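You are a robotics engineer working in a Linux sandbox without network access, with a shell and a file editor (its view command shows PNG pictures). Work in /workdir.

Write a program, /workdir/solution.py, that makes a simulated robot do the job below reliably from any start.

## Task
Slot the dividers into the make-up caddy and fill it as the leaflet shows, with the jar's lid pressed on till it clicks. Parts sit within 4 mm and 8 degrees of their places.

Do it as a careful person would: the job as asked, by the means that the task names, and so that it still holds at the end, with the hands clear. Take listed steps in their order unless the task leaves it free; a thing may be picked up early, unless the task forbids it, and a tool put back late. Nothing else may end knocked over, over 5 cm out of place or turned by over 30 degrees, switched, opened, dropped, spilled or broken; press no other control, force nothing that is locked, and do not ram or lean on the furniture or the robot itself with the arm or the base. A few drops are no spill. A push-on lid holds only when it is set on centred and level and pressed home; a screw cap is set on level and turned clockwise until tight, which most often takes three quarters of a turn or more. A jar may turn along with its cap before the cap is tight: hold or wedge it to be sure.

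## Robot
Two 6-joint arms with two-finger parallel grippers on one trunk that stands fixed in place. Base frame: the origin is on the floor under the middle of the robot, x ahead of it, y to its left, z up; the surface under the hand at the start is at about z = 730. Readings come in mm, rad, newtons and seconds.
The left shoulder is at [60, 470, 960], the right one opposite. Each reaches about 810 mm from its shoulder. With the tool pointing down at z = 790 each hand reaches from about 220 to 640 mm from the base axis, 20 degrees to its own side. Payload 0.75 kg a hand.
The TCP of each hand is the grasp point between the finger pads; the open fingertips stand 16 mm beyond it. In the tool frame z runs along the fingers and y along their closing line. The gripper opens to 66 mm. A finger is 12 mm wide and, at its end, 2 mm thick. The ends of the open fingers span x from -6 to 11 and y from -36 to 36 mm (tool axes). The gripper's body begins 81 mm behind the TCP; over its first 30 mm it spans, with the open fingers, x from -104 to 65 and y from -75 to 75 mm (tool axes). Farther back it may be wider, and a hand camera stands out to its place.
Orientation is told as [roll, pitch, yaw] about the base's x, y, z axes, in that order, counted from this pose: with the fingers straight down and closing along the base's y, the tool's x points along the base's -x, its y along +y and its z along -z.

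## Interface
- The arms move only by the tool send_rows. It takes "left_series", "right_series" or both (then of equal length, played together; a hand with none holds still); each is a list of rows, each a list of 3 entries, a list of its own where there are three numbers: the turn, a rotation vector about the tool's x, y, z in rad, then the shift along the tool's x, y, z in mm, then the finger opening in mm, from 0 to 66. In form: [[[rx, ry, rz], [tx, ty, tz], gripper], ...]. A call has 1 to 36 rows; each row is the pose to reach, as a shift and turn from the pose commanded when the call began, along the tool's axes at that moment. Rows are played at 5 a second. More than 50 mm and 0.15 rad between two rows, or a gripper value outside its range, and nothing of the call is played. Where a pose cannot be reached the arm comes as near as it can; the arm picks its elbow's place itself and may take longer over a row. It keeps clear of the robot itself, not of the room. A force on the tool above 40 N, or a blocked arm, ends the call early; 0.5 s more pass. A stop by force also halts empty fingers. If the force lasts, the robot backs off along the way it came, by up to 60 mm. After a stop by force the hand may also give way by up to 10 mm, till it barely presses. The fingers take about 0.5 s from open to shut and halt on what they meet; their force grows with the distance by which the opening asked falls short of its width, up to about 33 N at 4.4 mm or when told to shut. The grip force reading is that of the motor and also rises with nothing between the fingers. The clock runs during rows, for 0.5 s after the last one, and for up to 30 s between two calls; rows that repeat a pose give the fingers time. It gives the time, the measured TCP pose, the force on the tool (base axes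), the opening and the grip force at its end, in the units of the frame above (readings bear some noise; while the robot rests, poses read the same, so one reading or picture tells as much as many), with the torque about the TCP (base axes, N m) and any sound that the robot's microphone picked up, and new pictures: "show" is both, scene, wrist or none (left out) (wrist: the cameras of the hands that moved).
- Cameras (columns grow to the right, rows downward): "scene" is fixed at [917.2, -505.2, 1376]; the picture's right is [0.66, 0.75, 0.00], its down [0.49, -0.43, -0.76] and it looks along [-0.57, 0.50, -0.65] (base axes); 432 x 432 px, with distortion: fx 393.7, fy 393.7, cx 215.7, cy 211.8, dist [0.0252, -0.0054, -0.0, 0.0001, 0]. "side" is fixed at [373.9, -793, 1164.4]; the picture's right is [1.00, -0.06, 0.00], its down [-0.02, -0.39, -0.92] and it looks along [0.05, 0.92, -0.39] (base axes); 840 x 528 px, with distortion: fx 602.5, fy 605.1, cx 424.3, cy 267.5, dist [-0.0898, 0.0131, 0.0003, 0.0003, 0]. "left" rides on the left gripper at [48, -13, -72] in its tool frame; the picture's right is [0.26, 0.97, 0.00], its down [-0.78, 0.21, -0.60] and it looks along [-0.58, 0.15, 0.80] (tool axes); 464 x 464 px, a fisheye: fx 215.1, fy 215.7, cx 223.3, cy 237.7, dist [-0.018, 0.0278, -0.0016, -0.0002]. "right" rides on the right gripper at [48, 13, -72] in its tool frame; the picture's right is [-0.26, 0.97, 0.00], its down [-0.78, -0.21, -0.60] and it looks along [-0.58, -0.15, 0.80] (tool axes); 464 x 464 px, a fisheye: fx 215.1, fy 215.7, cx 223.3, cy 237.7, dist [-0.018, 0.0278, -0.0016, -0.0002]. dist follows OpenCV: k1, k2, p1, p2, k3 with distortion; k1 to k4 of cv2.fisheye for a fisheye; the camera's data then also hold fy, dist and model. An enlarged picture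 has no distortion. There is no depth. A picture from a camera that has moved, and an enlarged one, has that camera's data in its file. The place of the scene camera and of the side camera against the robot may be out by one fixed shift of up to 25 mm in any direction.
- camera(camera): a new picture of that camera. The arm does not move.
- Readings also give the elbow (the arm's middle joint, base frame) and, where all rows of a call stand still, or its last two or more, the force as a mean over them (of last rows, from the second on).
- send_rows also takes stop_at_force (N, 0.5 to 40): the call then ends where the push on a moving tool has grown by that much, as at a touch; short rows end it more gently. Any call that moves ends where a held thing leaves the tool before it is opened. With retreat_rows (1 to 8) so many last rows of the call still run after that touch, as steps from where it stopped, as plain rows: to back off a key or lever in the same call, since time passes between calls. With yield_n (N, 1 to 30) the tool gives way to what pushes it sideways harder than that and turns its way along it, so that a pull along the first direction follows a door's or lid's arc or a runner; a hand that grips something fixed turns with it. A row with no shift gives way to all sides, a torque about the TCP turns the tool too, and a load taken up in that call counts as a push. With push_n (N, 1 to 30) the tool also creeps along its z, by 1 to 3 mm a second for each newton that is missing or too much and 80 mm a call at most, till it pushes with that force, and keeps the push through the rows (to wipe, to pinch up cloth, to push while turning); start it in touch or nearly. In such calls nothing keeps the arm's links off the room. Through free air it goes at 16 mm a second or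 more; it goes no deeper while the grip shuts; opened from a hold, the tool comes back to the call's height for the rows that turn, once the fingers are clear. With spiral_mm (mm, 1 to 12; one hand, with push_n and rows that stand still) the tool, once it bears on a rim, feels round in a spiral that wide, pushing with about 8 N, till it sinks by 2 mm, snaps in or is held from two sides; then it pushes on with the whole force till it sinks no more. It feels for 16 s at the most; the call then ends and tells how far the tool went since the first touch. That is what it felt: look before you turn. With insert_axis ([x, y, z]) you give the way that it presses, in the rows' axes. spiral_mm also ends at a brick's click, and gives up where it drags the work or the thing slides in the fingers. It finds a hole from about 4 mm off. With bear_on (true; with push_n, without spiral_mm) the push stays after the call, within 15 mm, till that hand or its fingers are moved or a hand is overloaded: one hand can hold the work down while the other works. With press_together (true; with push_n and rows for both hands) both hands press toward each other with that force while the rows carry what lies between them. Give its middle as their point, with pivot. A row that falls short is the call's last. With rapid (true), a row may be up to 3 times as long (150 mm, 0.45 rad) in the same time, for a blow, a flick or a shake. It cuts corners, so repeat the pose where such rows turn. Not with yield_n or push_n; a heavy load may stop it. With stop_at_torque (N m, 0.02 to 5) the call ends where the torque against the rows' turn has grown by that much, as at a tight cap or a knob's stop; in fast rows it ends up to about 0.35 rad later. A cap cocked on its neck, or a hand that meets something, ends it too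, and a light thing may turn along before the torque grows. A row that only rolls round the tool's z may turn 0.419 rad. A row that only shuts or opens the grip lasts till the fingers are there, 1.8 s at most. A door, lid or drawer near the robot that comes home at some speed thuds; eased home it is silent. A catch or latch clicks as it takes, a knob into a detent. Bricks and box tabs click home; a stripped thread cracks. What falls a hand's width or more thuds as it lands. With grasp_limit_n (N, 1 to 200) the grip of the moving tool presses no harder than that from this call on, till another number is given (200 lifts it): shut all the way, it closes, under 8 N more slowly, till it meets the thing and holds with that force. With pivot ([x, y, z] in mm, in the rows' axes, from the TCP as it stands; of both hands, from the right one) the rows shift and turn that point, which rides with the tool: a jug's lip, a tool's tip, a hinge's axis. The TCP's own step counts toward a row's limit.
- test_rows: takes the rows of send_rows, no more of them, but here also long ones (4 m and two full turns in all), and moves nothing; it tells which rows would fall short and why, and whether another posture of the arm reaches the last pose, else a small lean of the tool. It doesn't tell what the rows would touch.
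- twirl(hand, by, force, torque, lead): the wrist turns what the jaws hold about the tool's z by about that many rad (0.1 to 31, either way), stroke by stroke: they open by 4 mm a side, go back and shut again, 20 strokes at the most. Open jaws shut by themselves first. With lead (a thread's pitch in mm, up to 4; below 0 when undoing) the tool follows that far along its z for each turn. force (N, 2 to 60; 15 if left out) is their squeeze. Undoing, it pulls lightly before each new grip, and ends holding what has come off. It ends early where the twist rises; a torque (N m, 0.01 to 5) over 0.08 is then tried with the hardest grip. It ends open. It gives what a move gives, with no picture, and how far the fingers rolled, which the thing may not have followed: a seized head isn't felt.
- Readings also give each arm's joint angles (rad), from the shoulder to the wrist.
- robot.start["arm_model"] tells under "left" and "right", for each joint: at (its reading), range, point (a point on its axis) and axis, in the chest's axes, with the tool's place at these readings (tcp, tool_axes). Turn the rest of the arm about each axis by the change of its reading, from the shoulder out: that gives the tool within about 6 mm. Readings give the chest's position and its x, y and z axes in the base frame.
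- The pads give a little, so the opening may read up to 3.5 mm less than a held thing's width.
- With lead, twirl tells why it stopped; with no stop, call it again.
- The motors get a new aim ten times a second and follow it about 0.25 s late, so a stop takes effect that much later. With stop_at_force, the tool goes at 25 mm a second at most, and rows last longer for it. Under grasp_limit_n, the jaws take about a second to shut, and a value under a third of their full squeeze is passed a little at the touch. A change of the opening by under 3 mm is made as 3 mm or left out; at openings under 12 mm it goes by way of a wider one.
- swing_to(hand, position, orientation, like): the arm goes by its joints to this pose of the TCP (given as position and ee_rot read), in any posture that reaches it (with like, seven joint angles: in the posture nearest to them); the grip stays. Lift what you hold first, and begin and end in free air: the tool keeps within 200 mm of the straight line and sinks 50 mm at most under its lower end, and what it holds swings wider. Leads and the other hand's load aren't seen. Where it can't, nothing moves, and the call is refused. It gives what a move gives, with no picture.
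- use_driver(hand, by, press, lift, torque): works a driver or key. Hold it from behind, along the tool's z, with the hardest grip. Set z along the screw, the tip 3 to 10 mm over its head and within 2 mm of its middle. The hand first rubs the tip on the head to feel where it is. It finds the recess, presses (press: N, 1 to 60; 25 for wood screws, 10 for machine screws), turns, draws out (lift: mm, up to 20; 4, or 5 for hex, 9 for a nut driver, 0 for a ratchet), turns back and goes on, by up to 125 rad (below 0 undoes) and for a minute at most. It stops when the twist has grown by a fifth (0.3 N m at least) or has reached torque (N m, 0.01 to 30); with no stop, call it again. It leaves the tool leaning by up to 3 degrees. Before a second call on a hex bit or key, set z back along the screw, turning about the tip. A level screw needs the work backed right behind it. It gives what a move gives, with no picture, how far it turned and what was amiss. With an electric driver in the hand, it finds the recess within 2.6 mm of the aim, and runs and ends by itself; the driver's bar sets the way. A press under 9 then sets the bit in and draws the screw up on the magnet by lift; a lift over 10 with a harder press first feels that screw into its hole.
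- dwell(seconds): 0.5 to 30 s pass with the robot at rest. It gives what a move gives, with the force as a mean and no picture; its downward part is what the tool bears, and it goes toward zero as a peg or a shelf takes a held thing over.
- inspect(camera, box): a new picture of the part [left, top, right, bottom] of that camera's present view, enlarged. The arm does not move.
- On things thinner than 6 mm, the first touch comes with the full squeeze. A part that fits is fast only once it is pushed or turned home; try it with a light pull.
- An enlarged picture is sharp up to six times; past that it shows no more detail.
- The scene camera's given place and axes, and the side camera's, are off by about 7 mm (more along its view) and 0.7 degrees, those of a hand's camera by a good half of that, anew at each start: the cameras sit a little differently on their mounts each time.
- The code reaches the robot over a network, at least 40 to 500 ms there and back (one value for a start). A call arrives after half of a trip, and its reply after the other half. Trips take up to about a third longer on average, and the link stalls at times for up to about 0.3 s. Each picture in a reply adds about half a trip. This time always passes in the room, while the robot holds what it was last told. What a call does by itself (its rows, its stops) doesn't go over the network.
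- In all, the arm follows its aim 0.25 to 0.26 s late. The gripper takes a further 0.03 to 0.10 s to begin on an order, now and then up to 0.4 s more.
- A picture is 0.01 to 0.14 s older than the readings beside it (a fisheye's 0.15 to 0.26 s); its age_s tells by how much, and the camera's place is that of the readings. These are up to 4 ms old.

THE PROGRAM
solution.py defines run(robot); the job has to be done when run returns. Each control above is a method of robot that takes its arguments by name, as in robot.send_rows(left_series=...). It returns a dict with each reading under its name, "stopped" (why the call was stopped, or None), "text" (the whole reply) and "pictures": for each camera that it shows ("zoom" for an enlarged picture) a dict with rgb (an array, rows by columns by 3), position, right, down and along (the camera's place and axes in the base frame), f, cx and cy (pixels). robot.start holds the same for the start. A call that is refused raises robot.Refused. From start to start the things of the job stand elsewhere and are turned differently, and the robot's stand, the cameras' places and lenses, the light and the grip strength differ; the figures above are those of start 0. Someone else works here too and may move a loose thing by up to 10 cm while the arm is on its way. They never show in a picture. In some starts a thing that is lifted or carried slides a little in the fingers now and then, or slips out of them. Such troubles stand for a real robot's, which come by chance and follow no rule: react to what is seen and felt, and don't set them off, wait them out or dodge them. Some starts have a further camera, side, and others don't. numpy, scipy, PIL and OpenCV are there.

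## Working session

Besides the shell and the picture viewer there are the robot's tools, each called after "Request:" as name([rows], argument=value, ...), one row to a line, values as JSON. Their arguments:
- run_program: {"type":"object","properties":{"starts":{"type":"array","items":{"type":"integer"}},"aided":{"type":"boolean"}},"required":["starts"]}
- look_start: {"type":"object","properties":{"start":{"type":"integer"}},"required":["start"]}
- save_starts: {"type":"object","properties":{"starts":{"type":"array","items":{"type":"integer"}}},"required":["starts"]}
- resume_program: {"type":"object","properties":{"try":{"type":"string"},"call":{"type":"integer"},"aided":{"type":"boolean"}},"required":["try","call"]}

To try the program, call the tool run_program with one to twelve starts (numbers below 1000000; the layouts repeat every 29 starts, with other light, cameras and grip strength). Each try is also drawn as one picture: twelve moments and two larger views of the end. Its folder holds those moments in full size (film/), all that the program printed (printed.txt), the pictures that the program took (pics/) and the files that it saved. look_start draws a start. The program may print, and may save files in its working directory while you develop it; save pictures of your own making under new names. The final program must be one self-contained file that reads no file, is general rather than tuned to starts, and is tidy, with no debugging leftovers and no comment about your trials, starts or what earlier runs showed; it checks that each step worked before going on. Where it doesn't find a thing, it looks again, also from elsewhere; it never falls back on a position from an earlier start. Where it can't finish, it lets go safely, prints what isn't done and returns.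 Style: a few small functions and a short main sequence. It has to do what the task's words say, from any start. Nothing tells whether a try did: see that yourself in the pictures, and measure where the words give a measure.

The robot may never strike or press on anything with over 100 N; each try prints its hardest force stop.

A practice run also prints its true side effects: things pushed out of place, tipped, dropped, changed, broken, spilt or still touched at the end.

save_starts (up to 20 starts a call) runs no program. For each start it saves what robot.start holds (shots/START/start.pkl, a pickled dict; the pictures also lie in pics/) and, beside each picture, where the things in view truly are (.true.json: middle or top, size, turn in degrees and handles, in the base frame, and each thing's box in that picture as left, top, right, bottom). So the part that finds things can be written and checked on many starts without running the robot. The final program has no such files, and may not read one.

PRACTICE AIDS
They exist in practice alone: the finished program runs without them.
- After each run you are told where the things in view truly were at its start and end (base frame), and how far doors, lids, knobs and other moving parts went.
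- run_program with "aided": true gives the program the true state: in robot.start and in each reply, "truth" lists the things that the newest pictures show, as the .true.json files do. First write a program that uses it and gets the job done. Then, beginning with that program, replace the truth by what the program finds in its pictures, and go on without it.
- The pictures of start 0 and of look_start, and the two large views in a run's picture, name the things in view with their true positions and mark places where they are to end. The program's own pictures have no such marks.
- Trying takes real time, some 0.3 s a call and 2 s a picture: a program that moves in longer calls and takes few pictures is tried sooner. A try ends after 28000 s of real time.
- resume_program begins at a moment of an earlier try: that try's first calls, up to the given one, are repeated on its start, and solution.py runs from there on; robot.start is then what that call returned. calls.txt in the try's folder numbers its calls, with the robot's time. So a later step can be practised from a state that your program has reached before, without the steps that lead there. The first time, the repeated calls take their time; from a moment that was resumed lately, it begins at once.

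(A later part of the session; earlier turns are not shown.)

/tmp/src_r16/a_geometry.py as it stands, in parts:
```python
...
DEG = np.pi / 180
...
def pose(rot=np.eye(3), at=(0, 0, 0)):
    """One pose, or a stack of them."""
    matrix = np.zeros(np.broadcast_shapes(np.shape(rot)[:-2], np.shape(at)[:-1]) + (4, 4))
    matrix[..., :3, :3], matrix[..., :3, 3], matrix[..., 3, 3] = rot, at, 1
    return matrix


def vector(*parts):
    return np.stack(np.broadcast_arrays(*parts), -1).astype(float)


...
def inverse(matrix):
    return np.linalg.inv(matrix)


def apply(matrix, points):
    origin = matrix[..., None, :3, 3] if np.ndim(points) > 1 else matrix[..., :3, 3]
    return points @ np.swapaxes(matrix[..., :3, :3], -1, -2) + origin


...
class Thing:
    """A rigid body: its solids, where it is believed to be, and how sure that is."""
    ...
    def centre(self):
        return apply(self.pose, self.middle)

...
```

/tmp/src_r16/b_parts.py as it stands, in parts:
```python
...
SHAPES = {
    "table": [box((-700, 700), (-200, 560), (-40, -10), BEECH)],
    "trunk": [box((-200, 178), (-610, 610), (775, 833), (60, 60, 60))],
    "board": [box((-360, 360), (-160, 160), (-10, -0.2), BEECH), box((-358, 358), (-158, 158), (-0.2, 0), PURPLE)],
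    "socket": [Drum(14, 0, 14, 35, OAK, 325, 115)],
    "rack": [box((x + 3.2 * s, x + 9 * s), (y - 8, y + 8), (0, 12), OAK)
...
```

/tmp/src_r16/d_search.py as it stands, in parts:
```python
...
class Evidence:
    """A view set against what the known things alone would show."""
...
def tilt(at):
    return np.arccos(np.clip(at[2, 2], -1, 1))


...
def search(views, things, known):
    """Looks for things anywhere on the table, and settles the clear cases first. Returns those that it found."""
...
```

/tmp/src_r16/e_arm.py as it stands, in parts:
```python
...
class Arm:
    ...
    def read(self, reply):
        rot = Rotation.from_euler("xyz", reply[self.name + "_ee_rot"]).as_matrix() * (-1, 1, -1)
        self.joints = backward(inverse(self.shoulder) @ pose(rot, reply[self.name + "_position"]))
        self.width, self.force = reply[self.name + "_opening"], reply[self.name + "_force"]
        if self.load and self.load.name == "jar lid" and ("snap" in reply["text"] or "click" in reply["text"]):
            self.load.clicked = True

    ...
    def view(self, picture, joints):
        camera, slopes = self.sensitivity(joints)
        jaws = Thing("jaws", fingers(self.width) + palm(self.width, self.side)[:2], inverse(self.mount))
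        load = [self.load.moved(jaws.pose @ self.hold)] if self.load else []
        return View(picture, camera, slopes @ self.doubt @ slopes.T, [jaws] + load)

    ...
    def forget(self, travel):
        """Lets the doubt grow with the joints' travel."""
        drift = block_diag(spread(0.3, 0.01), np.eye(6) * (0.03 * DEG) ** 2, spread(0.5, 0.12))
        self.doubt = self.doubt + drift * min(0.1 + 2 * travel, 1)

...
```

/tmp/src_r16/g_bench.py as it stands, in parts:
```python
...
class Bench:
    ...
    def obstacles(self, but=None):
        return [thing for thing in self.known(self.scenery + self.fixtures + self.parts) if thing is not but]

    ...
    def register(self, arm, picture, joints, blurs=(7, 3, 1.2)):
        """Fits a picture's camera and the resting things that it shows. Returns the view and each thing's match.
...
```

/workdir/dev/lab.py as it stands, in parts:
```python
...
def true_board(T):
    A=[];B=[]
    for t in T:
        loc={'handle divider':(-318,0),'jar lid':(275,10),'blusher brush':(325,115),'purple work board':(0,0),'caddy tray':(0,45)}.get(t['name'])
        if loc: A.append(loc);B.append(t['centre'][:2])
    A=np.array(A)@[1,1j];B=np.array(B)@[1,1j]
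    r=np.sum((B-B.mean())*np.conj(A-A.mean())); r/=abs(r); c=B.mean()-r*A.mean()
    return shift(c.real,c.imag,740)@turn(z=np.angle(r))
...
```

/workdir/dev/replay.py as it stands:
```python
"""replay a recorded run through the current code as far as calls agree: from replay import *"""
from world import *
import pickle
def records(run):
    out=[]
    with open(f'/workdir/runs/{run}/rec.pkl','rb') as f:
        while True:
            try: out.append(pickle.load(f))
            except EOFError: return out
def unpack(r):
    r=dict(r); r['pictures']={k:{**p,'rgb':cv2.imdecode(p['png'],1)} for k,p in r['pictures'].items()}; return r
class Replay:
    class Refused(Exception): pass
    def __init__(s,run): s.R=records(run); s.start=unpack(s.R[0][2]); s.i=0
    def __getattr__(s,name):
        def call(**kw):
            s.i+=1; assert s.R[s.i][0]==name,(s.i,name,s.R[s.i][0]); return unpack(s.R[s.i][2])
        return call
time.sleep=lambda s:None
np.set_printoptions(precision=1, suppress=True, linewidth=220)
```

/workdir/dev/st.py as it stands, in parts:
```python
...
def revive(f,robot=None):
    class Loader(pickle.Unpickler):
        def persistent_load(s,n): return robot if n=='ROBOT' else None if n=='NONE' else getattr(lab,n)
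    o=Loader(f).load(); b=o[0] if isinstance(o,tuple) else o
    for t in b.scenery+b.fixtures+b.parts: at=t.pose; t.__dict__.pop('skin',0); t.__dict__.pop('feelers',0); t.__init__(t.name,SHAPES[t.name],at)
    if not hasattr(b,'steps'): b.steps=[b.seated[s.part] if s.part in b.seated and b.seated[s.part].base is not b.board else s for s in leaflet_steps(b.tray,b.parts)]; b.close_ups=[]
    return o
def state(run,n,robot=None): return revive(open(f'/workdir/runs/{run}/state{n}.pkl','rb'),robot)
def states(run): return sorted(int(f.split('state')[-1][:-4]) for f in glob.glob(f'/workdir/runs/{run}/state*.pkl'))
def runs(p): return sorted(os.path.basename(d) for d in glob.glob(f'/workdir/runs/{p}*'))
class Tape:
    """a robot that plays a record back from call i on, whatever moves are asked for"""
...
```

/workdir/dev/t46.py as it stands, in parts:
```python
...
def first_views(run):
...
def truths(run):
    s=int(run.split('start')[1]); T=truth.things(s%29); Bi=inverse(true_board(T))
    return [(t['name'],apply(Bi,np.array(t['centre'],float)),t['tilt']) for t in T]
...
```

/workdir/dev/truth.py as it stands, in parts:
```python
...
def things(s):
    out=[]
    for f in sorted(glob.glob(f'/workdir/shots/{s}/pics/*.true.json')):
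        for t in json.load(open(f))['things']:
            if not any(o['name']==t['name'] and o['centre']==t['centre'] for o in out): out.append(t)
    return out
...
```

View /workdir/view/a.png

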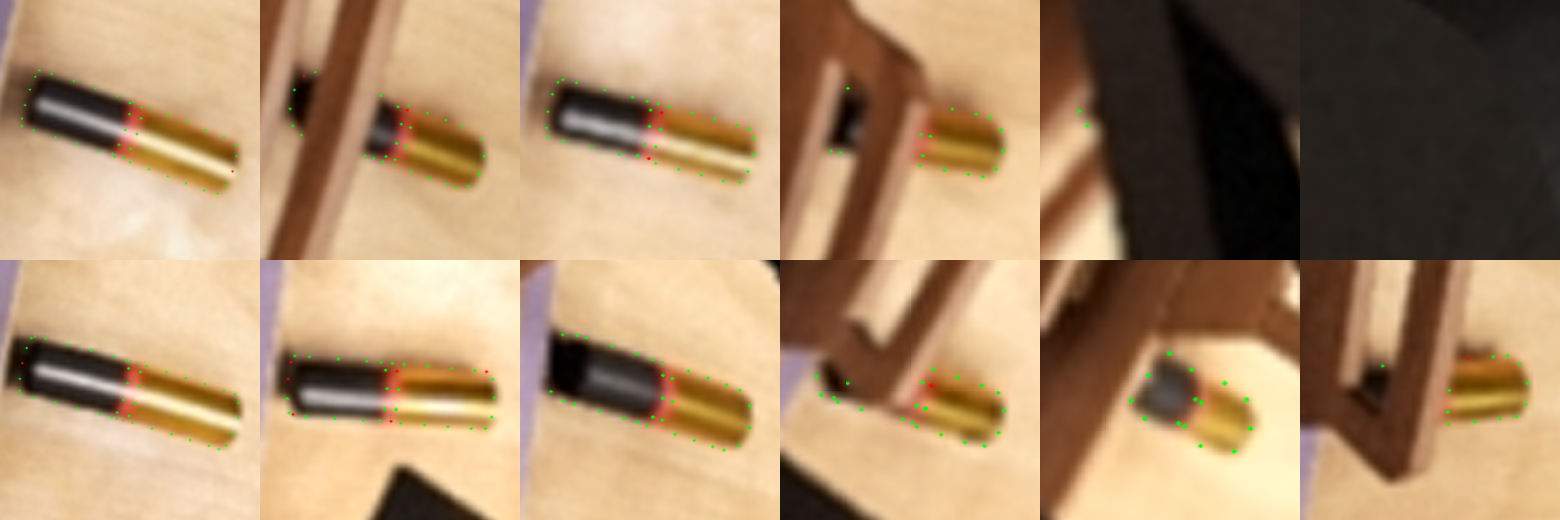

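```bash
cd /workdir/dev && cat t44.py t32.py cases.py track.py | head -120; grep -c SURVEY ../runs/01[358]*/log.txt | awk -F: '$2>2'
```

```text
"""upto(run, n): bench just before the picture of call n is registered"""
from track import *
class Stop(Exception): pass
def upto(run,n):
    reg,trav=Bench.register,Bench.travel; got=[]
    Bench.travel=lambda b,arm,goal: arm.follow(np.array([goal]),400)
    T=Rep(run)
    def register(b,*a):
        if T.i>=n: got.extend(a); raise Stop
        return reg(b,*a)
    Bench.register=register
    m,name=[x for x in moves(run) if x[0]<n][-1]; T.i=m; T.b=b=state(run,m,T)
    try: move(b,step_of(b,name))
    except Stop: pass
    Bench.register,Bench.travel=reg,trav
    return b,*got[:3],T
def crop(v,things,others,box,k=6):
    im=draw(v,things,others,k); return im[box[1]*k:box[3]*k,box[0]*k:box[2]*k]
if __name__=='__main__':
    b,arm,pic,joints,T=upto('015_start99',395)
    th=b.known(b.fixtures+b.parts); box=(150,10,350,130); ims=[crop(arm.view(pic,joints),th,b.known(b.scenery),box,4)]
    v=arm.view(pic,joints); tw=[t.moved(t.pose,leeway(t)) for t in th]; c0=v.pose
    print(np.sqrt(np.diag(v.cov))*(1,1,1,57,57,57))
    for blurs in ((7,),(7,3),(7,3,1.2),(3,1.2),(1.2,)):
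        v=arm.view(pic,joints); tw=[t.moved(t.pose,leeway(t)) for t in th]
        m=fit([v],tw,b.known(b.scenery),blurs); print(blurs,offset(th[1].pose,tw[1].pose)*(1,1,1,57,57,57),offset(c0,v.pose)*(1,1,1,57,57,57),m[tw[1]][:2],m[v][:2])
        ims.append(crop(v,tw,b.known(b.scenery),box,4))
    cv2.imwrite('/workdir/view/a.png',np.vstack([np.hstack(ims[i:i+2]) for i in (0,2,4)])[...,::-1])
from st import *
r='013_start4'; T=Tape(r,351); b=state(r,351,T); S=[]
def grab(views,things,known): S.append((views,things[:],known)); return list(things)
real=search; lab.search=grab; b.survey(); views,things,known=S[0]; brush=things[0]
Bi=inverse(true_board(truth.things(4))); t=next(t for k in range(360,380) for t in T.R[k][2]['truth'] if 'blusher' in t['name']); print(t, apply(Bi,np.array(t['centre'])))
ev=[Evidence(v,known) for v in views]
for at,w in suspects(ev,brush,known)[:7]:
    twin=brush.moved(at); c0=twin.centre()
    nearest = sorted(ev, key=lambda one: norm(one.view.pose[:3, 3] - at[:3, 3]) - 500 * one.index(twin.centre())[1])[:5]
    improve(nearest,twin,w,known); c1=twin.centre(); sh=refine([o.view for o in nearest],twin,known)
    print(c0,round(tilt(at)/DEG),c1,twin.centre(),round(tilt(twin.pose)/DEG),'share %.2f col %.2f'%(sh,support(ev,twin,twin.pose)),plausible(twin,known))
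    if sh>getattr(brush,'sh',0): brush.sh=sh; best=twin
ims=[]
for v in views:
    u=v.project(best.centre())
    if v.shows(u,40): im=draw(v,[best],known,4); x,y=(u*4).astype(int); ims.append(cv2.resize(im[max(y-200,0):y+200,max(x-200,0):x+200],(400,400)))
truth.show(ims,4,'a')
"""python cases.py RUN : replays each move of a run with its own code; saves the bench before each examine / sight -> RUN/cases.pkl"""
import sys,os,io,pickle,cv2,time,re
run_=sys.argv[1]; D=f'/workdir/runs/{run_}'; os.makedirs(f'/tmp/rp_{run_}',exist_ok=True); os.chdir(f'/tmp/rp_{run_}'); time.sleep=lambda s:None
exec(open(f'{D}/solution.py').read())
Dev.overlay=False; Dev.log=open('log.txt','w'); F=open(f'{D}/rec.pkl','rb'); R=[]
while True:
    try: R.append(pickle.load(F))
    except EOFError: break
def un(r): return {**r,'pictures':{k:{**p,'rgb':cv2.imdecode(p['png'],1)} for k,p in r['pictures'].items()}}
class Replay(Recorder):
    class Refused(Exception): pass
    def __init__(s): s.start=un(R[0][2])
    def __getattr__(s,name):
        def call(**kw):
            if name=='send_rows':
                (k,rows),=kw.items(); j=Dev.calls+1
                while R[j][0]==name:
                    if k in R[j][1] and R[j][1][k][0][2]==rows[0][2]: Dev.calls=j; break
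                    j+=1
                return next(R[j][2] for j in range(Dev.calls,0,-1) if R[j][0]==name)
            while R[Dev.calls+1][0]=='send_rows':
                Dev.calls+=1; [a.read(R[Dev.calls][2]) for a in b.arms if a.name+'_series' in R[Dev.calls][1]]
            Dev.calls+=1; assert R[Dev.calls][0]==name and R[Dev.calls][1]['camera']==kw['camera']; return un(R[Dev.calls][2])
        return call
out=[]
class Lean(Saver):
    def persistent_id(s,o): return 'NONE' if isinstance(o,(Block,Drum,View)) or isinstance(o,np.ndarray) and o.size>400 else super().persistent_id(o)
def keep(kind):
    def f(b,*a):
        buf=io.BytesIO(); Lean(buf).dump((b,*a)); out.append((kind,next(j for j in range(Dev.calls,len(R)) if R[j+1][0]!='send_rows'),buf.getvalue()))
    return f
wrap(Bench,'examine',None,keep('examine')); wrap(globals(),'sight',None,keep('sight')); bad=0
for m in re.finditer(r'^\[(\d+) .*MOVE (.*) to (.*)',open(f'{D}/log.txt').read(),re.M):
    if m[3]=='board': continue
    Dev.calls=int(m[1]); b=load_state(f'{D}/state{m[1]}.pkl',Replay())
    st=[s for s in leaflet_steps(b) if s.part.name==m[2] and (s.part not in b.seated or s.part.name not in ('short divider','gold lipstick'))]
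    try: move(b,st[0])
    except Exception: bad+=1
with open(f'{D}/cases.pkl','wb') as f:
    for o in out: pickle.dump(o,f)
print(run_,len(out),'bad',bad)
"""python track.py TAG RUN... : replays each move with the current code; tray error and part-vs-tray error at every look -> /tmp/tk_TAG_RUN.pkl"""
from st import *
import re
class Rep:
    class Refused(Exception): pass
    def __init__(s,run): s.R=records(run); s.start=unpack(s.R[0][2]); s.i=0
    def send_rows(s,**kw):
        R=s.R; (k,rows),=kw.items(); j=s.i+1
        while R[j][0]=='send_rows':
            if k in R[j][1] and R[j][1][k][0][2]==rows[0][2]: s.i=j; break
            j+=1
        return next(R[j][2] for j in range(s.i,0,-1) if R[j][0]=='send_rows')
    def pic(s,name,camera):
        R=s.R
        while R[s.i+1][0]=='send_rows':
            s.i+=1; [a.read(R[s.i][2]) for a in s.b.arms if a.name+'_series' in R[s.i][1]]
        s.i+=1; assert R[s.i][0]==name and R[s.i][1]['camera']==camera; return unpack(R[s.i][2])
    def camera(s,camera): return s.pic('camera',camera)
    def inspect(s,camera,box): return s.pic('inspect',camera)
def moves(run):
    for m in re.finditer(r'^\[(\d+) .*MOVE (.*) to (.*)',open(f'/workdir/runs/{run}/log.txt').read(),re.M):
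        if m[3]!='board': yield int(m[1]),m[2]
def step_of(b,name): return [s for s in b.steps if s.part.name==name and (s.part not in b.seated or s.part.name not in ('short divider','gold lipstick'))][0]
if __name__=='__main__':
  reg,exa=Bench.register,Bench.examine
  Bench.travel=lambda b,arm,goal: arm.follow(np.array([goal]),400)
  def true(name,near):
    cs=[apply(Bi,np.array(t['centre'])) for t in T.R[T.i][2].get('truth',[]) if t['name']==name]
    if cs: last[name]=min(cs,key=lambda c:norm(c-near))
    return last[name] if cs or name=='caddy tray' else None
  def register(b,arm,*a):
    v,m=reg(b,arm,*a); ds=[m[t] for t in m if 'divider' in t.name and t in b.seated]
    out.append(('reg',T.i,v.fisheye,(b.tray.centre()-true('caddy tray',0))[:2],m[b.tray].share,m[b.tray].count,sum(d.share*d.count for d in ds),sum(d.count for d in ds))); return v,m
  def examine(b,arm,part):
../runs/013_start1/log.txt:5
../runs/013_start11/log.txt:3
../runs/013_start2/log.txt:4
../runs/013_start3/log.txt:11
../runs/013_start4/log.txt:11
../runs/013_start5/log.txt:4
../runs/013_start7/log.txt:11
../runs/015_start100/log.txt:11
../runs/015_start102/log.txt:11
../runs/015_start103/log.txt:11
../runs/015_start105/log.txt:11
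../runs/015_start106/log.txt:3
../runs/015_start108/log.txt:11
../runs/015_start110/log.txt:3
../runs/015_start97/log.txt:11
../runs/015_start99/log.txt:11
../runs/018_start119/log.txt:3
../runs/018_start120/log.txt:11
../runs/018_start123/log.txt:13
../runs/018_start126/log.txt:3
../runs/018_start129/log.txt:7
../runs/018_start132/log.txt:3
../runs/018_start134/log.txt:3
../runs/018_start143/log.txt:13
```

```bash
cd /workdir/dev && cat > mkcases.py <<'E'
"""python mkcases.py RUN... : caches the views of surveys -> /tmp/sc/RUN_CALL.pkl"""
from t46 import *
import re
os.makedirs('/tmp/sc',exist_ok=True)
class Saver(pickle.Pickler):
    def persistent_id(s,o): return 'ROBOT' if isinstance(o,Tape) else o.__name__ if isinstance(o,type) and getattr(lab,o.__name__,0) is o else None
def save(tag,b,views,tr):
    b.pictures=b.first_shots=None; b.close_ups=[]
    for t in b.scenery+b.fixtures+b.parts: t.__dict__.pop('skin',0); t.__dict__.pop('feelers',0)
    Saver(open(f'/tmp/sc/{tag}.pkl','wb')).dump((b,views,tr))
def load(tag): return revive(open(f'/tmp/sc/{tag}.pkl','rb'))
def tags(p=''): return sorted(os.path.basename(f)[:-4] for f in glob.glob(f'/tmp/sc/*{p}*.pkl'))
if __name__=='__main__':
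  for run in sys.argv[1:]:
    b,views=first_views(run); save(f'{run}_0',b,views,truths(run))
    s=int(run.split('start')[1]); Bi=inverse(true_board(truth.things(s%29))); T=Tape(run); R=T.R
    ends=[int(m[1]) for m in re.finditer(r'^\[(\d+) .*SURVEY',open(f'/workdir/runs/{run}/log.txt').read(),re.M)][1:]
    for e in ends[:4]:
        n=[m for m in states(run) if m<e]
        if not n: continue
        b=state(run,n[-1],T); shots=[]; tr=[]
        for name,k,d in R[n[-1]+1:e+1]:
            if name=='send_rows': [a.read(d) for a in b.arms if a.name+'_series' in k]
            elif name=='camera': a=b.arms[k['camera']=='right']; shots.append((a,d,a.joints,a.width))
        views=[]
        if any(w<60 for *_,w in shots[-8:]): continue
        for a in b.arms: a.load=None
        for a,d,j,w in shots[-8:]:
            for t in d.get('truth',[]):
                c=apply(Bi,np.array(t['centre'],float))
                if not any(n==t['name'] and norm(c-o)<4 for n,o,_ in tr): tr.append((t['name'],c,t['tilt']))
        b.lost=[t for t in b.parts if t.name!='closed jar' and not any(n==t.name and norm(c-t.centre())<8 for n,c,_ in tr) or tilt(t.pose)>1]
        for a,d,j,w in shots[-8:]:
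            a.width=w; a.forget(1); a.forget(1); views.append(b.register(a,unpack(d)['pictures'][a.name],j,(7,3,1.2))[0])
        save(f'{run}_{e}',b,views,tr); print(run,e,[t.name for t in b.lost],[(n,c.round(),tl) for n,c,tl in tr if tl>45],flush=True)
E
ls ../runs | grep -E "^01[358]_" > /tmp/allruns; (head -18 /tmp/allruns | xargs python mkcases.py > /tmp/mk1.txt 2>&1 &  tail -n +19 /tmp/allruns | xargs python mkcases.py > /tmp/mk2.txt 2>&1; wait); cat /tmp/mk1.txt /tmp/mk2.txt | cut -c1-200
```

```text
Traceback (most recent call last):
  File "/workdir/dev/mkcases.py", line 31, in <module>
    if not any(n==t['name'] and norm(c-o)<4 for n,o,_ in tr): tr.append((t['name'],c,t['tilt']))
                                                                                     ~^^^^^^^^
KeyError: 'tilt'
015_start108 121 ['toner bottle', 'brush stand', 'jar lid', 'lipstick holder', 'cotton pad jar', 'cold cream jar', 'cologne bottle', 'gold lipstick', 'gold lipstick', 'gold lipstick', 'gold lipstick']
015_start108 176 ['toner bottle', 'brush stand', 'jar lid', 'lipstick holder', 'cotton pad jar', 'cold cream jar', 'cologne bottle', 'gold lipstick', 'gold lipstick', 'gold lipstick', 'gold lipstick']
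015_start108 232 ['toner bottle', 'brush stand', 'jar lid', 'lipstick holder', 'cotton pad jar', 'cold cream jar', 'cologne bottle', 'gold lipstick', 'gold lipstick', 'gold lipstick', 'gold lipstick']
015_start108 288 ['toner bottle', 'brush stand', 'jar lid', 'lipstick holder', 'cotton pad jar', 'cold cream jar', 'cologne bottle', 'gold lipstick', 'gold lipstick', 'gold lipstick', 'gold lipstick']
Traceback (most recent call last):
  File "/workdir/dev/mkcases.py", line 31, in <module>
    if not any(n==t['name'] and norm(c-o)<4 for n,o,_ in tr): tr.append((t['name'],c,t['tilt']))
                                                                                     ~^^^^^^^^
KeyError: 'tilt'
```

```bash
cd /workdir/dev && python - <<'E'
from st import *
R=records('018_start123'); print(R[657][0],R[657][2].get('truth')[:3]); 
for r in runs('01'):
    try: print(r,'truth' in pickle.load(open(f'/workdir/runs/{r}/rec.pkl','rb'))[2],end='; ')
    except Exception as e: pass
R=records('015_start108'); print([ (t['name'],t['centre']) for t in R[119][2].get('truth')], [ (t['name'],t['centre']) for t in truth.things(21)])
E
```

```text
camera [{'name': 'short divider', 'centre': [548.0, -8.0, 764.0], 'size': [142.0, 5.0, 36.0], 'yaw': -9.0, 'tilt': 0, 'foot_top_z': [746.0, 782.0]}, {'name': 'short divider', 'centre': [536.0, -83.0, 764.0], 'size': [142.0, 5.0, 36.0], 'yaw': 171.0, 'tilt': 0, 'foot_top_z': [746.0, 782.0]}, {'name': 'handle divider', 'centre': [543.0, -46.0, 794.0], 'size': [230.0, 6.0, 96.0], 'yaw': -99.0, 'tilt': 0, 'foot_top_z': [746.0, 842.0]}]
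011_start1 True; 011_start17 True; 011_start22 True; 011_start8 True; 013_start0 True; 013_start1 True; 013_start11 True; 013_start17 True; 013_start2 True; 013_start20 True; 013_start22 True; 013_start3 True; 013_start4 True; 013_start5 True; 013_start6 True; 013_start7 True; 015_start100 True; 015_start101 True; 015_start102 True; 015_start103 True; 015_start105 True; 015_start106 True; 015_start108 True; 015_start110 True; 015_start111 True; 015_start96 True; 015_start97 True; 015_start99 True; 018_start119 True; 018_start120 True; 018_start123 True; 018_start126 True; 018_start128 True; 018_start129 True; 018_start132 True; 018_start134 True; 018_start137 True; 018_start141 True; 018_start143 True; 018_start144 True; [('short divider', [521.0, 156.0, 758.0]), ('short divider', [514.0, 107.0, 758.0]), ('handle divider', [529.0, 206.0, 788.0]), ('lipstick holder', [364.0, 77.0, 766.0]), ('gold lipstick', [661.0, -101.0, 765.0]), ('gold lipstick', [512.0, 59.0, 775.0]), ('gold lipstick', [320.0, -167.0, 775.0]), ('gold lipstick', [339.0, -132.0, 775.0]), ('brush stand', [660.0, 101.0, 768.0]), ('blusher brush', [547.0, -447.0, 807.0]), ('cotton pad jar', [441.0, -298.0, 769.0]), ('toner bottle', [689.0, -303.0, 777.0]), ('cologne bottle', [421.0, -458.0, 782.0]), ('cold cream jar', [335.0, -282.0, 769.0]), ('jar lid', [451.0, -382.0, 753.0])] [('short divider', [521.0, 156.0, 758.0]), ('short divider', [514.0, 107.0, 758.0]), ('handle divider', [529.0, 206.0, 788.0]), ('lipstick holder', [364.0, 77.0, 766.0]), ('gold lipstick', [661.0, -101.0, 765.0]), ('gold lipstick', [512.0, 59.0, 775.0]), ('gold lipstick', [320.0, -166.0, 775.0]), ('gold lipstick', [339.0, -132.0, 775.0]), ('brush stand', [660.0, 101.0, 768.0]), ('blusher brush', [548.0, -447.0, 807.0]), ('cotton pad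 jar', [441.0, -298.0, 769.0]), ('toner bottle', [690.0, -302.0, 777.0]), ('cologne bottle', [421.0, -457.0, 782.0]), ('cold cream jar', [335.0, -282.0, 769.0]), ('jar lid', [451.0, -382.0, 753.0]), ('purple work board', [482.0, -109.0, 752.0])]
```

```bash
cd /workdir/dev && sed -i "s/c,t\['tilt'\]))/c,t.get('tilt',0)))/" mkcases.py && (head -18 /tmp/allruns | xargs python mkcases.py > /tmp/mk1.txt 2>&1 &  tail -n +19 /tmp/allruns | xargs python mkcases.py > /tmp/mk2.txt 2>&1; wait); cat /tmp/mk1.txt /tmp/mk2.txt | sed 's/array//g' | cut -c1-170; grep SURVEY ../runs/015_start108/log.txt | head -2 | cut -c1-500
```

```text
013_start0 594 ['gold lipstick'] []
013_start1 360 ['brush stand'] []
013_start1 425 ['brush stand'] []
013_start1 832 ['gold lipstick'] []
013_start11 321 ['jar lid'] []
013_start11 642 ['gold lipstick'] []
013_start17 600 ['gold lipstick'] []
013_start2 665 ['gold lipstick'] []
013_start2 717 [] []
013_start20 685 ['gold lipstick'] []
013_start22 622 ['gold lipstick'] []
013_start3 424 [] []
013_start3 497 [] []
013_start3 574 [] []
013_start3 721 [] []
013_start4 351 ['blusher brush'] [('blusher brush', ([227., -14.,  10.]), 87)]
013_start4 409 ['blusher brush'] [('blusher brush', ([227., -14.,  10.]), 87)]
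013_start4 467 ['blusher brush'] [('blusher brush', ([227., -14.,  10.]), 87)]
013_start4 525 ['blusher brush'] [('blusher brush', ([227., -14.,  10.]), 87)]
013_start5 268 ['brush stand', 'gold lipstick'] [('gold lipstick', ([138., 195.,   0.]), 90)]
013_start5 319 ['gold lipstick'] [('gold lipstick', ([138., 195.,   0.]), 90)]
013_start5 695 ['gold lipstick'] []
013_start6 583 ['gold lipstick'] []
013_start7 430 ['gold lipstick'] [('gold lipstick', ([-405.,    9.,    0.]), 90)]
013_start7 455 ['gold lipstick'] [('gold lipstick', ([-405.,    9.,    0.]), 90)]
013_start7 480 ['gold lipstick'] [('gold lipstick', ([-405.,    9.,    0.]), 90)]
013_start7 505 ['gold lipstick'] [('gold lipstick', ([-405.,    9.,    0.]), 90)]
015_start100 46 ['gold lipstick'] [('gold lipstick', ([ 53., 204.,   0.]), 90)]
015_start100 73 ['gold lipstick'] [('gold lipstick', ([ 53., 204.,   0.]), 90)]
015_start100 100 ['gold lipstick'] [('gold lipstick', ([ 53., 204.,   0.]), 90)]
015_start100 128 ['gold lipstick'] [('gold lipstick', ([ 53., 204.,   0.]), 90)]
015_start101 709 ['gold lipstick'] []
015_start102 715 ['gold lipstick'] []
015_start102 773 [] []
015_start102 831 [] []
015_start102 889 [] []
015_start103 110 ['toner bottle', 'brush stand', 'jar lid', 'lipstick holder', 'cotton pad jar', 'cold cream jar', 'cologne bottle', 'gold lipstick', 'gold lipstick', 'go
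015_start103 164 ['toner bottle', 'brush stand', 'jar lid', 'lipstick holder', 'cotton pad jar', 'cold cream jar', 'cologne bottle', 'gold lipstick', 'gold lipstick', 'go
015_start103 218 ['blusher brush', 'toner bottle', 'brush stand', 'jar lid', 'lipstick holder', 'cotton pad jar', 'cold cream jar', 'cologne bottle', 'gold lipstick', 'go
015_start103 272 ['blusher brush', 'toner bottle', 'brush stand', 'jar lid', 'lipstick holder', 'cotton pad jar', 'cold cream jar', 'cologne bottle', 'gold lipstick', 'go
015_start105 427 ['blusher brush', 'lipstick holder', 'gold lipstick'] [('gold lipstick', ([-151.,  203.,    0.]), 90)]
015_start106 275 ['brush stand'] []
015_start106 697 ['blusher brush', 'brush stand', 'gold lipstick'] []
015_start108 121 ['toner bottle', 'brush stand', 'jar lid', 'lipstick holder', 'cotton pad jar', 'cold cream jar', 'cologne bottle', 'gold lipstick', 'gold lipstick', 'go
015_start108 176 ['toner bottle', 'brush stand', 'jar lid', 'lipstick holder', 'cotton pad jar', 'cold cream jar', 'cologne bottle', 'gold lipstick', 'gold lipstick', 'go
015_start108 232 ['toner bottle', 'brush stand', 'jar lid', 'lipstick holder', 'cotton pad jar', 'cold cream jar', 'cologne bottle', 'gold lipstick', 'gold lipstick', 'go
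015_start108 288 ['toner bottle', 'brush stand', 'jar lid', 'lipstick holder', 'cotton pad jar', 'cold cream jar', 'cologne bottle', 'gold lipstick', 'gold lipstick', 'go
015_start110 339 ['lipstick holder'] []
015_start110 881 [] []
015_start111 702 ['gold lipstick'] []
015_start96 772 ['gold lipstick'] []
015_start97 476 ['cold cream jar', 'cologne bottle', 'gold lipstick'] [('gold lipstick', ([ 14., 196.,   0.]), 90)]
015_start97 672 ['gold lipstick'] [('gold lipstick', ([ 14., 196.,   0.]), 90)]
015_start97 694 ['gold lipstick'] [('gold lipstick', ([ 14., 196.,   0.]), 90)]
015_start97 716 ['gold lipstick'] [('gold lipstick', ([ 14., 196.,   0.]), 90)]
015_start99 225 ['short divider'] []
015_start99 517 ['jar lid', 'cotton pad jar'] []
018_start119 445 ['cologne bottle'] []
018_start119 650 ['gold lipstick'] []
018_start120 665 ['gold lipstick'] []
018_start120 711 [] []
018_start120 755 [] []
018_start120 797 [] []
018_start123 658 ['gold lipstick'] [('gold lipstick', ([-405.,    9.,    0.]), 90)]
018_start123 690 ['gold lipstick'] [('gold lipstick', ([-405.,    9.,    0.]), 90)]
018_start123 722 ['gold lipstick'] [('gold lipstick', ([-405.,    9.,    0.]), 90)]
018_start123 754 ['gold lipstick'] [('gold lipstick', ([-405.,    9.,    0.]), 90)]
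018_start126 432 ['cold cream jar'] []
018_start126 671 ['gold lipstick'] []
018_start128 682 ['gold lipstick'] []
018_start132 699 ['gold lipstick'] []
018_start132 751 [] []
018_start134 783 ['gold lipstick'] []
018_start137 701 ['gold lipstick'] []
018_start141 595 ['gold lipstick'] []
018_start143 592 ['gold lipstick'] [('gold lipstick', ([-401.,   74.,    0.]), 90)]
018_start143 636 ['gold lipstick'] [('gold lipstick', ([-401.,   74.,    0.]), 90)]
018_start143 698 ['gold lipstick'] [('gold lipstick', ([-401.,   74.,    0.]), 90)]
018_start143 738 ['gold lipstick'] [('gold lipstick', ([-401.,   74.,    0.]), 90)]
018_start144 627 ['gold lipstick'] []
[67 271s c139] SURVEY lost ['leaflet', 'toner bottle', 'brush stand', 'jar lid', 'lipstick holder', 'cotton pad jar', 'cold cream jar', 'cologne bottle', 'gold lipstick', 'gold lipstick', 'blusher brush', 'gold lipstick'] short[-218    0    0] short[-268    0    0] handl[-318    0    0] blush[325 115   0] toner[0 0 0] stand[0 0 0] lid[0 0 0] holde[0 0 0] pad[0 0 0] cream[0 0 0] colog[0 0 0] gold[0 0 0] gold[-521  446  -10] gold[-309  399  -10] gold[0 0 0] leafl[0 0 0] tray[ 0 45  0]
[121 519s c265] SURVEY lost ['leaflet', 'toner bottle', 'brush stand', 'jar lid', 'lipstick holder', 'cotton pad jar', 'cold cream jar', 'cologne bottle', 'gold lipstick', 'blusher brush', 'gold lipstick'] short[-218    0    0] short[-268    0    0] handl[-318    0    0] blush[325 115   0] toner[0 0 0] stand[0 0 0] lid[0 0 0] holde[0 0 0] pad[0 0 0] cream[0 0 0] colog[0 0 0] gold[-276  396  -10] gold[-521  446  -10] gold[-309  399  -10] gold[0 0 0] leafl[0 0 0] tray[ 0 45  0]
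```

```bash
cd /workdir/dev && rm /tmp/sc/015_start10[38]_[1-9]*.pkl; cat > sb.py <<'E'
"""python sb.py PATTERN... : search benchmark on cached surveys. SEEDS=n HALF=0/1 EXTRA=name (an absent thing)"""
from mkcases import *
cv2.setNumThreads(1)
def bench(tag,seed):
    b,views,tr=load(tag); lab.DICE=np.random.default_rng(seed+1); calls.clear(); t0=time.time(); o=''
    extra=[Thing(n,SHAPES[n]) for n in os.environ.get('EXTRA','').split(',') if n]
    b.lost+=[t for t in b.parts+b.fixtures if t.name in os.environ.get('HIDE','').split(',') and t not in b.lost]
    if not b.lost+extra: return ''
    found=search(views,b.lost+extra,b.obstacles()); mer={a[1]:r[1] for a,r in calls}
    for t in b.lost+extra:
        if t in extra and t not in found: o+=f' ({t.name[:5]} {mer[t]:.2f})'
        elif t not in found: o+=f' {t.name[:9]} MISSED {mer[t]:.2f}'
        elif t.name!='leaflet':
            d,tl=min((norm(c-t.centre()),tl) for n,c,tl in tr+[(t.name,np.ones(3)*999,0)] if n.endswith(t.name))
            if d>5 or abs(tl-tilt(t.pose)/DEG)>5: o+=f' WRONG {t.name[:9]} {t.pose[:3,3].round()} d{d:.0f} t{tilt(t.pose)/DEG:.0f}/{tl} {mer[t]:.2f}'
    return o+f' [{min([mer[t] for t in found]+[9]):.2f} {time.time()-t0:.0f}s] |'
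calls=spy('find')
if __name__=='__main__':
    T=[t for p in sys.argv[1:] for t in tags() if re.search(p,t)]
    for tag in T[int(os.environ.get('HALF',0))::2 if 'HALF' in os.environ else 1]:
        o=''.join(bench(tag,s) for s in range(int(os.environ.get('SEED0',0)),int(os.environ.get('SEEDS',1))))
        if o: print(tag,o,flush=True)
E
cat > two.sh <<'E'
#!/bin/bash
HALF=0 python "$@" > /tmp/two0.txt 2>&1 & HALF=1 python "$@" > /tmp/two1.txt 2>&1; wait; sort /tmp/two0.txt /tmp/two1.txt | sed 's/_start/_/'
E
chmod +x two.sh; export LY='start4_[1-9]|start5_(268|319)|start7_[1-9]|100_[1-9]|97_[67]|123_[1-9]|143_[1-9]'; echo "$LY" > /tmp/LY; time SEEDS=3 ./two.sh sb.py "$LY"
```

```text
013_4_351  [0.89 2s] | blusher b MISSED 0.00 [9.00 5s] | blusher b MISSED 0.00 [9.00 5s] |
013_4_409  blusher b MISSED 0.28 [9.00 5s] | blusher b MISSED 0.42 [9.00 5s] | blusher b MISSED 0.00 [9.00 5s] |
013_4_467  blusher b MISSED 0.00 [9.00 5s] | blusher b MISSED 0.00 [9.00 5s] | blusher b MISSED 0.00 [9.00 5s] |
013_4_525  blusher b MISSED 0.00 [9.00 5s] | blusher b MISSED 0.00 [9.00 5s] | blusher b MISSED 0.00 [9.00 5s] |
013_5_268  [0.91 5s] | WRONG gold lips [140. 157.   9.] d6 t97/90 0.90 [0.90 6s] | WRONG gold lips [140. 158.   9.] d5 t99/90 0.93 [0.91 7s] |
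013_5_319  [1.02 5s] | gold lips MISSED 0.59 [9.00 5s] | [0.98 2s] |
013_7_430  gold lips MISSED 0.59 [9.00 4s] | [1.05 2s] | gold lips MISSED 0.55 [9.00 4s] |
013_7_455  [1.07 4s] | [1.07 1s] | gold lips MISSED 0.51 [9.00 3s] |
013_7_480  [1.06 5s] | [1.06 2s] | gold lips MISSED 0.63 [9.00 5s] |
013_7_505  [1.06 1s] | [1.06 1s] | gold lips MISSED 0.52 [9.00 5s] |
015_100_100  [0.92 3s] | gold lips MISSED 0.59 [9.00 4s] | [0.89 3s] |
015_100_128  [0.90 3s] | [0.90 3s] | [0.89 4s] |
015_100_46  [0.91 2s] | [0.90 2s] | [0.90 2s] |
015_100_73  [0.89 2s] | [0.90 4s] | gold lips MISSED 0.63 [9.00 4s] |
015_97_672  gold lips MISSED 0.52 [9.00 5s] | gold lips MISSED 0.57 [9.00 5s] | gold lips MISSED 0.55 [9.00 4s] |
015_97_694  gold lips MISSED 0.52 [9.00 5s] | gold lips MISSED 0.47 [9.00 6s] | gold lips MISSED 0.58 [9.00 4s] |
015_97_716  gold lips MISSED 0.55 [9.00 4s] | gold lips MISSED 0.50 [9.00 6s] | gold lips MISSED 0.54 [9.00 4s] |
018_123_658  gold lips MISSED 0.68 [9.00 4s] | [1.00 1s] | gold lips MISSED 0.67 [9.00 3s] |
018_123_690  gold lips MISSED 0.59 [9.00 5s] | [1.01 5s] | gold lips MISSED 0.55 [9.00 4s] |
018_123_722  gold lips MISSED 0.61 [9.00 4s] | [0.98 5s] | gold lips MISSED 0.66 [9.00 4s] |
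018_123_754  gold lips MISSED 0.67 [9.00 4s] | [0.98 2s] | gold lips MISSED 0.67 [9.00 5s] |
018_143_592  gold lips MISSED 0.58 [9.00 5s] | WRONG gold lips [ 110. -187.   93.] d254 t0/0 0.94 [0.94 1s] | gold lips MISSED 0.70 [9.00 4s] |
018_143_636  [0.98 6s] | [0.97 2s] | gold lips MISSED 0.63 [9.00 5s] |
018_143_698  WRONG gold lips [ 107. -175.  101.] d244 t87/0 0.70 [0.70 5s] | gold lips MISSED 0.54 [9.00 6s] | WRONG gold lips [  80. -187.   93.] d235 t0/0 0.90 [0.90 3s] |
018_143_738  WRONG gold lips [ -83. -164.  103.] d196 t90/0 0.91 [0.91 2s] | gold lips MISSED 0.57 [9.00 5s] | gold lips MISSED 0.59 [9.00 5s] |
real	2m40.676s
user	4m39.756s
sys	0m8.284s
```

```bash
cd /workdir/dev && cat > t50.py <<'E'
from mkcases import *
rows=[]
for tag in sys.argv[1:]:
    b,views,tr=load(tag); known=b.obstacles(); ev=[Evidence(v,known) for v in views]; t=b.lost[-1]
    c=[c for n,c,tl in tr if tl>45 and n==t.name][0]
    grid = vector(*np.meshgrid(np.arange(-560, 561, 4), np.arange(450,-201, -4), (3,)))[:,:,0]
    odd=seen=0; col=0
    for one in ev:
        index, visible = one.index(grid); odd, seen = odd + visible * one.usual[index].clip(-1.2), seen + visible
        col=col+visible[...,None]*one.view.rgb[::2,::2].reshape(-1,3)[index].astype(float)
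    a=np.uint8((-odd/(seen+.7)/1.2*255).clip(0,255)); a=cv2.applyColorMap(a,cv2.COLORMAP_JET)[...,::-1].copy(); m=np.uint8(col/(seen[...,None]+1e-6))
    for im in (a,m): cv2.circle(im,(int((c[0]+560)/4),int((450-c[1])/4)),14,(255,0,255),1)
    rows.append(cv2.resize(np.hstack([m,a]),None,fx=1.7,fy=1.7))
cv2.imwrite('/workdir/view/a.png',np.vstack([np.hstack(rows[i:i+2]) for i in range(0,len(rows),2)])[...,::-1])
E
rm -f ../view/a.png; python t50.py 013_start4_409 013_start5_319 015_start97_694 018_start123_690 018_start143_698 015_start100_73
```

```text
(no output)
```

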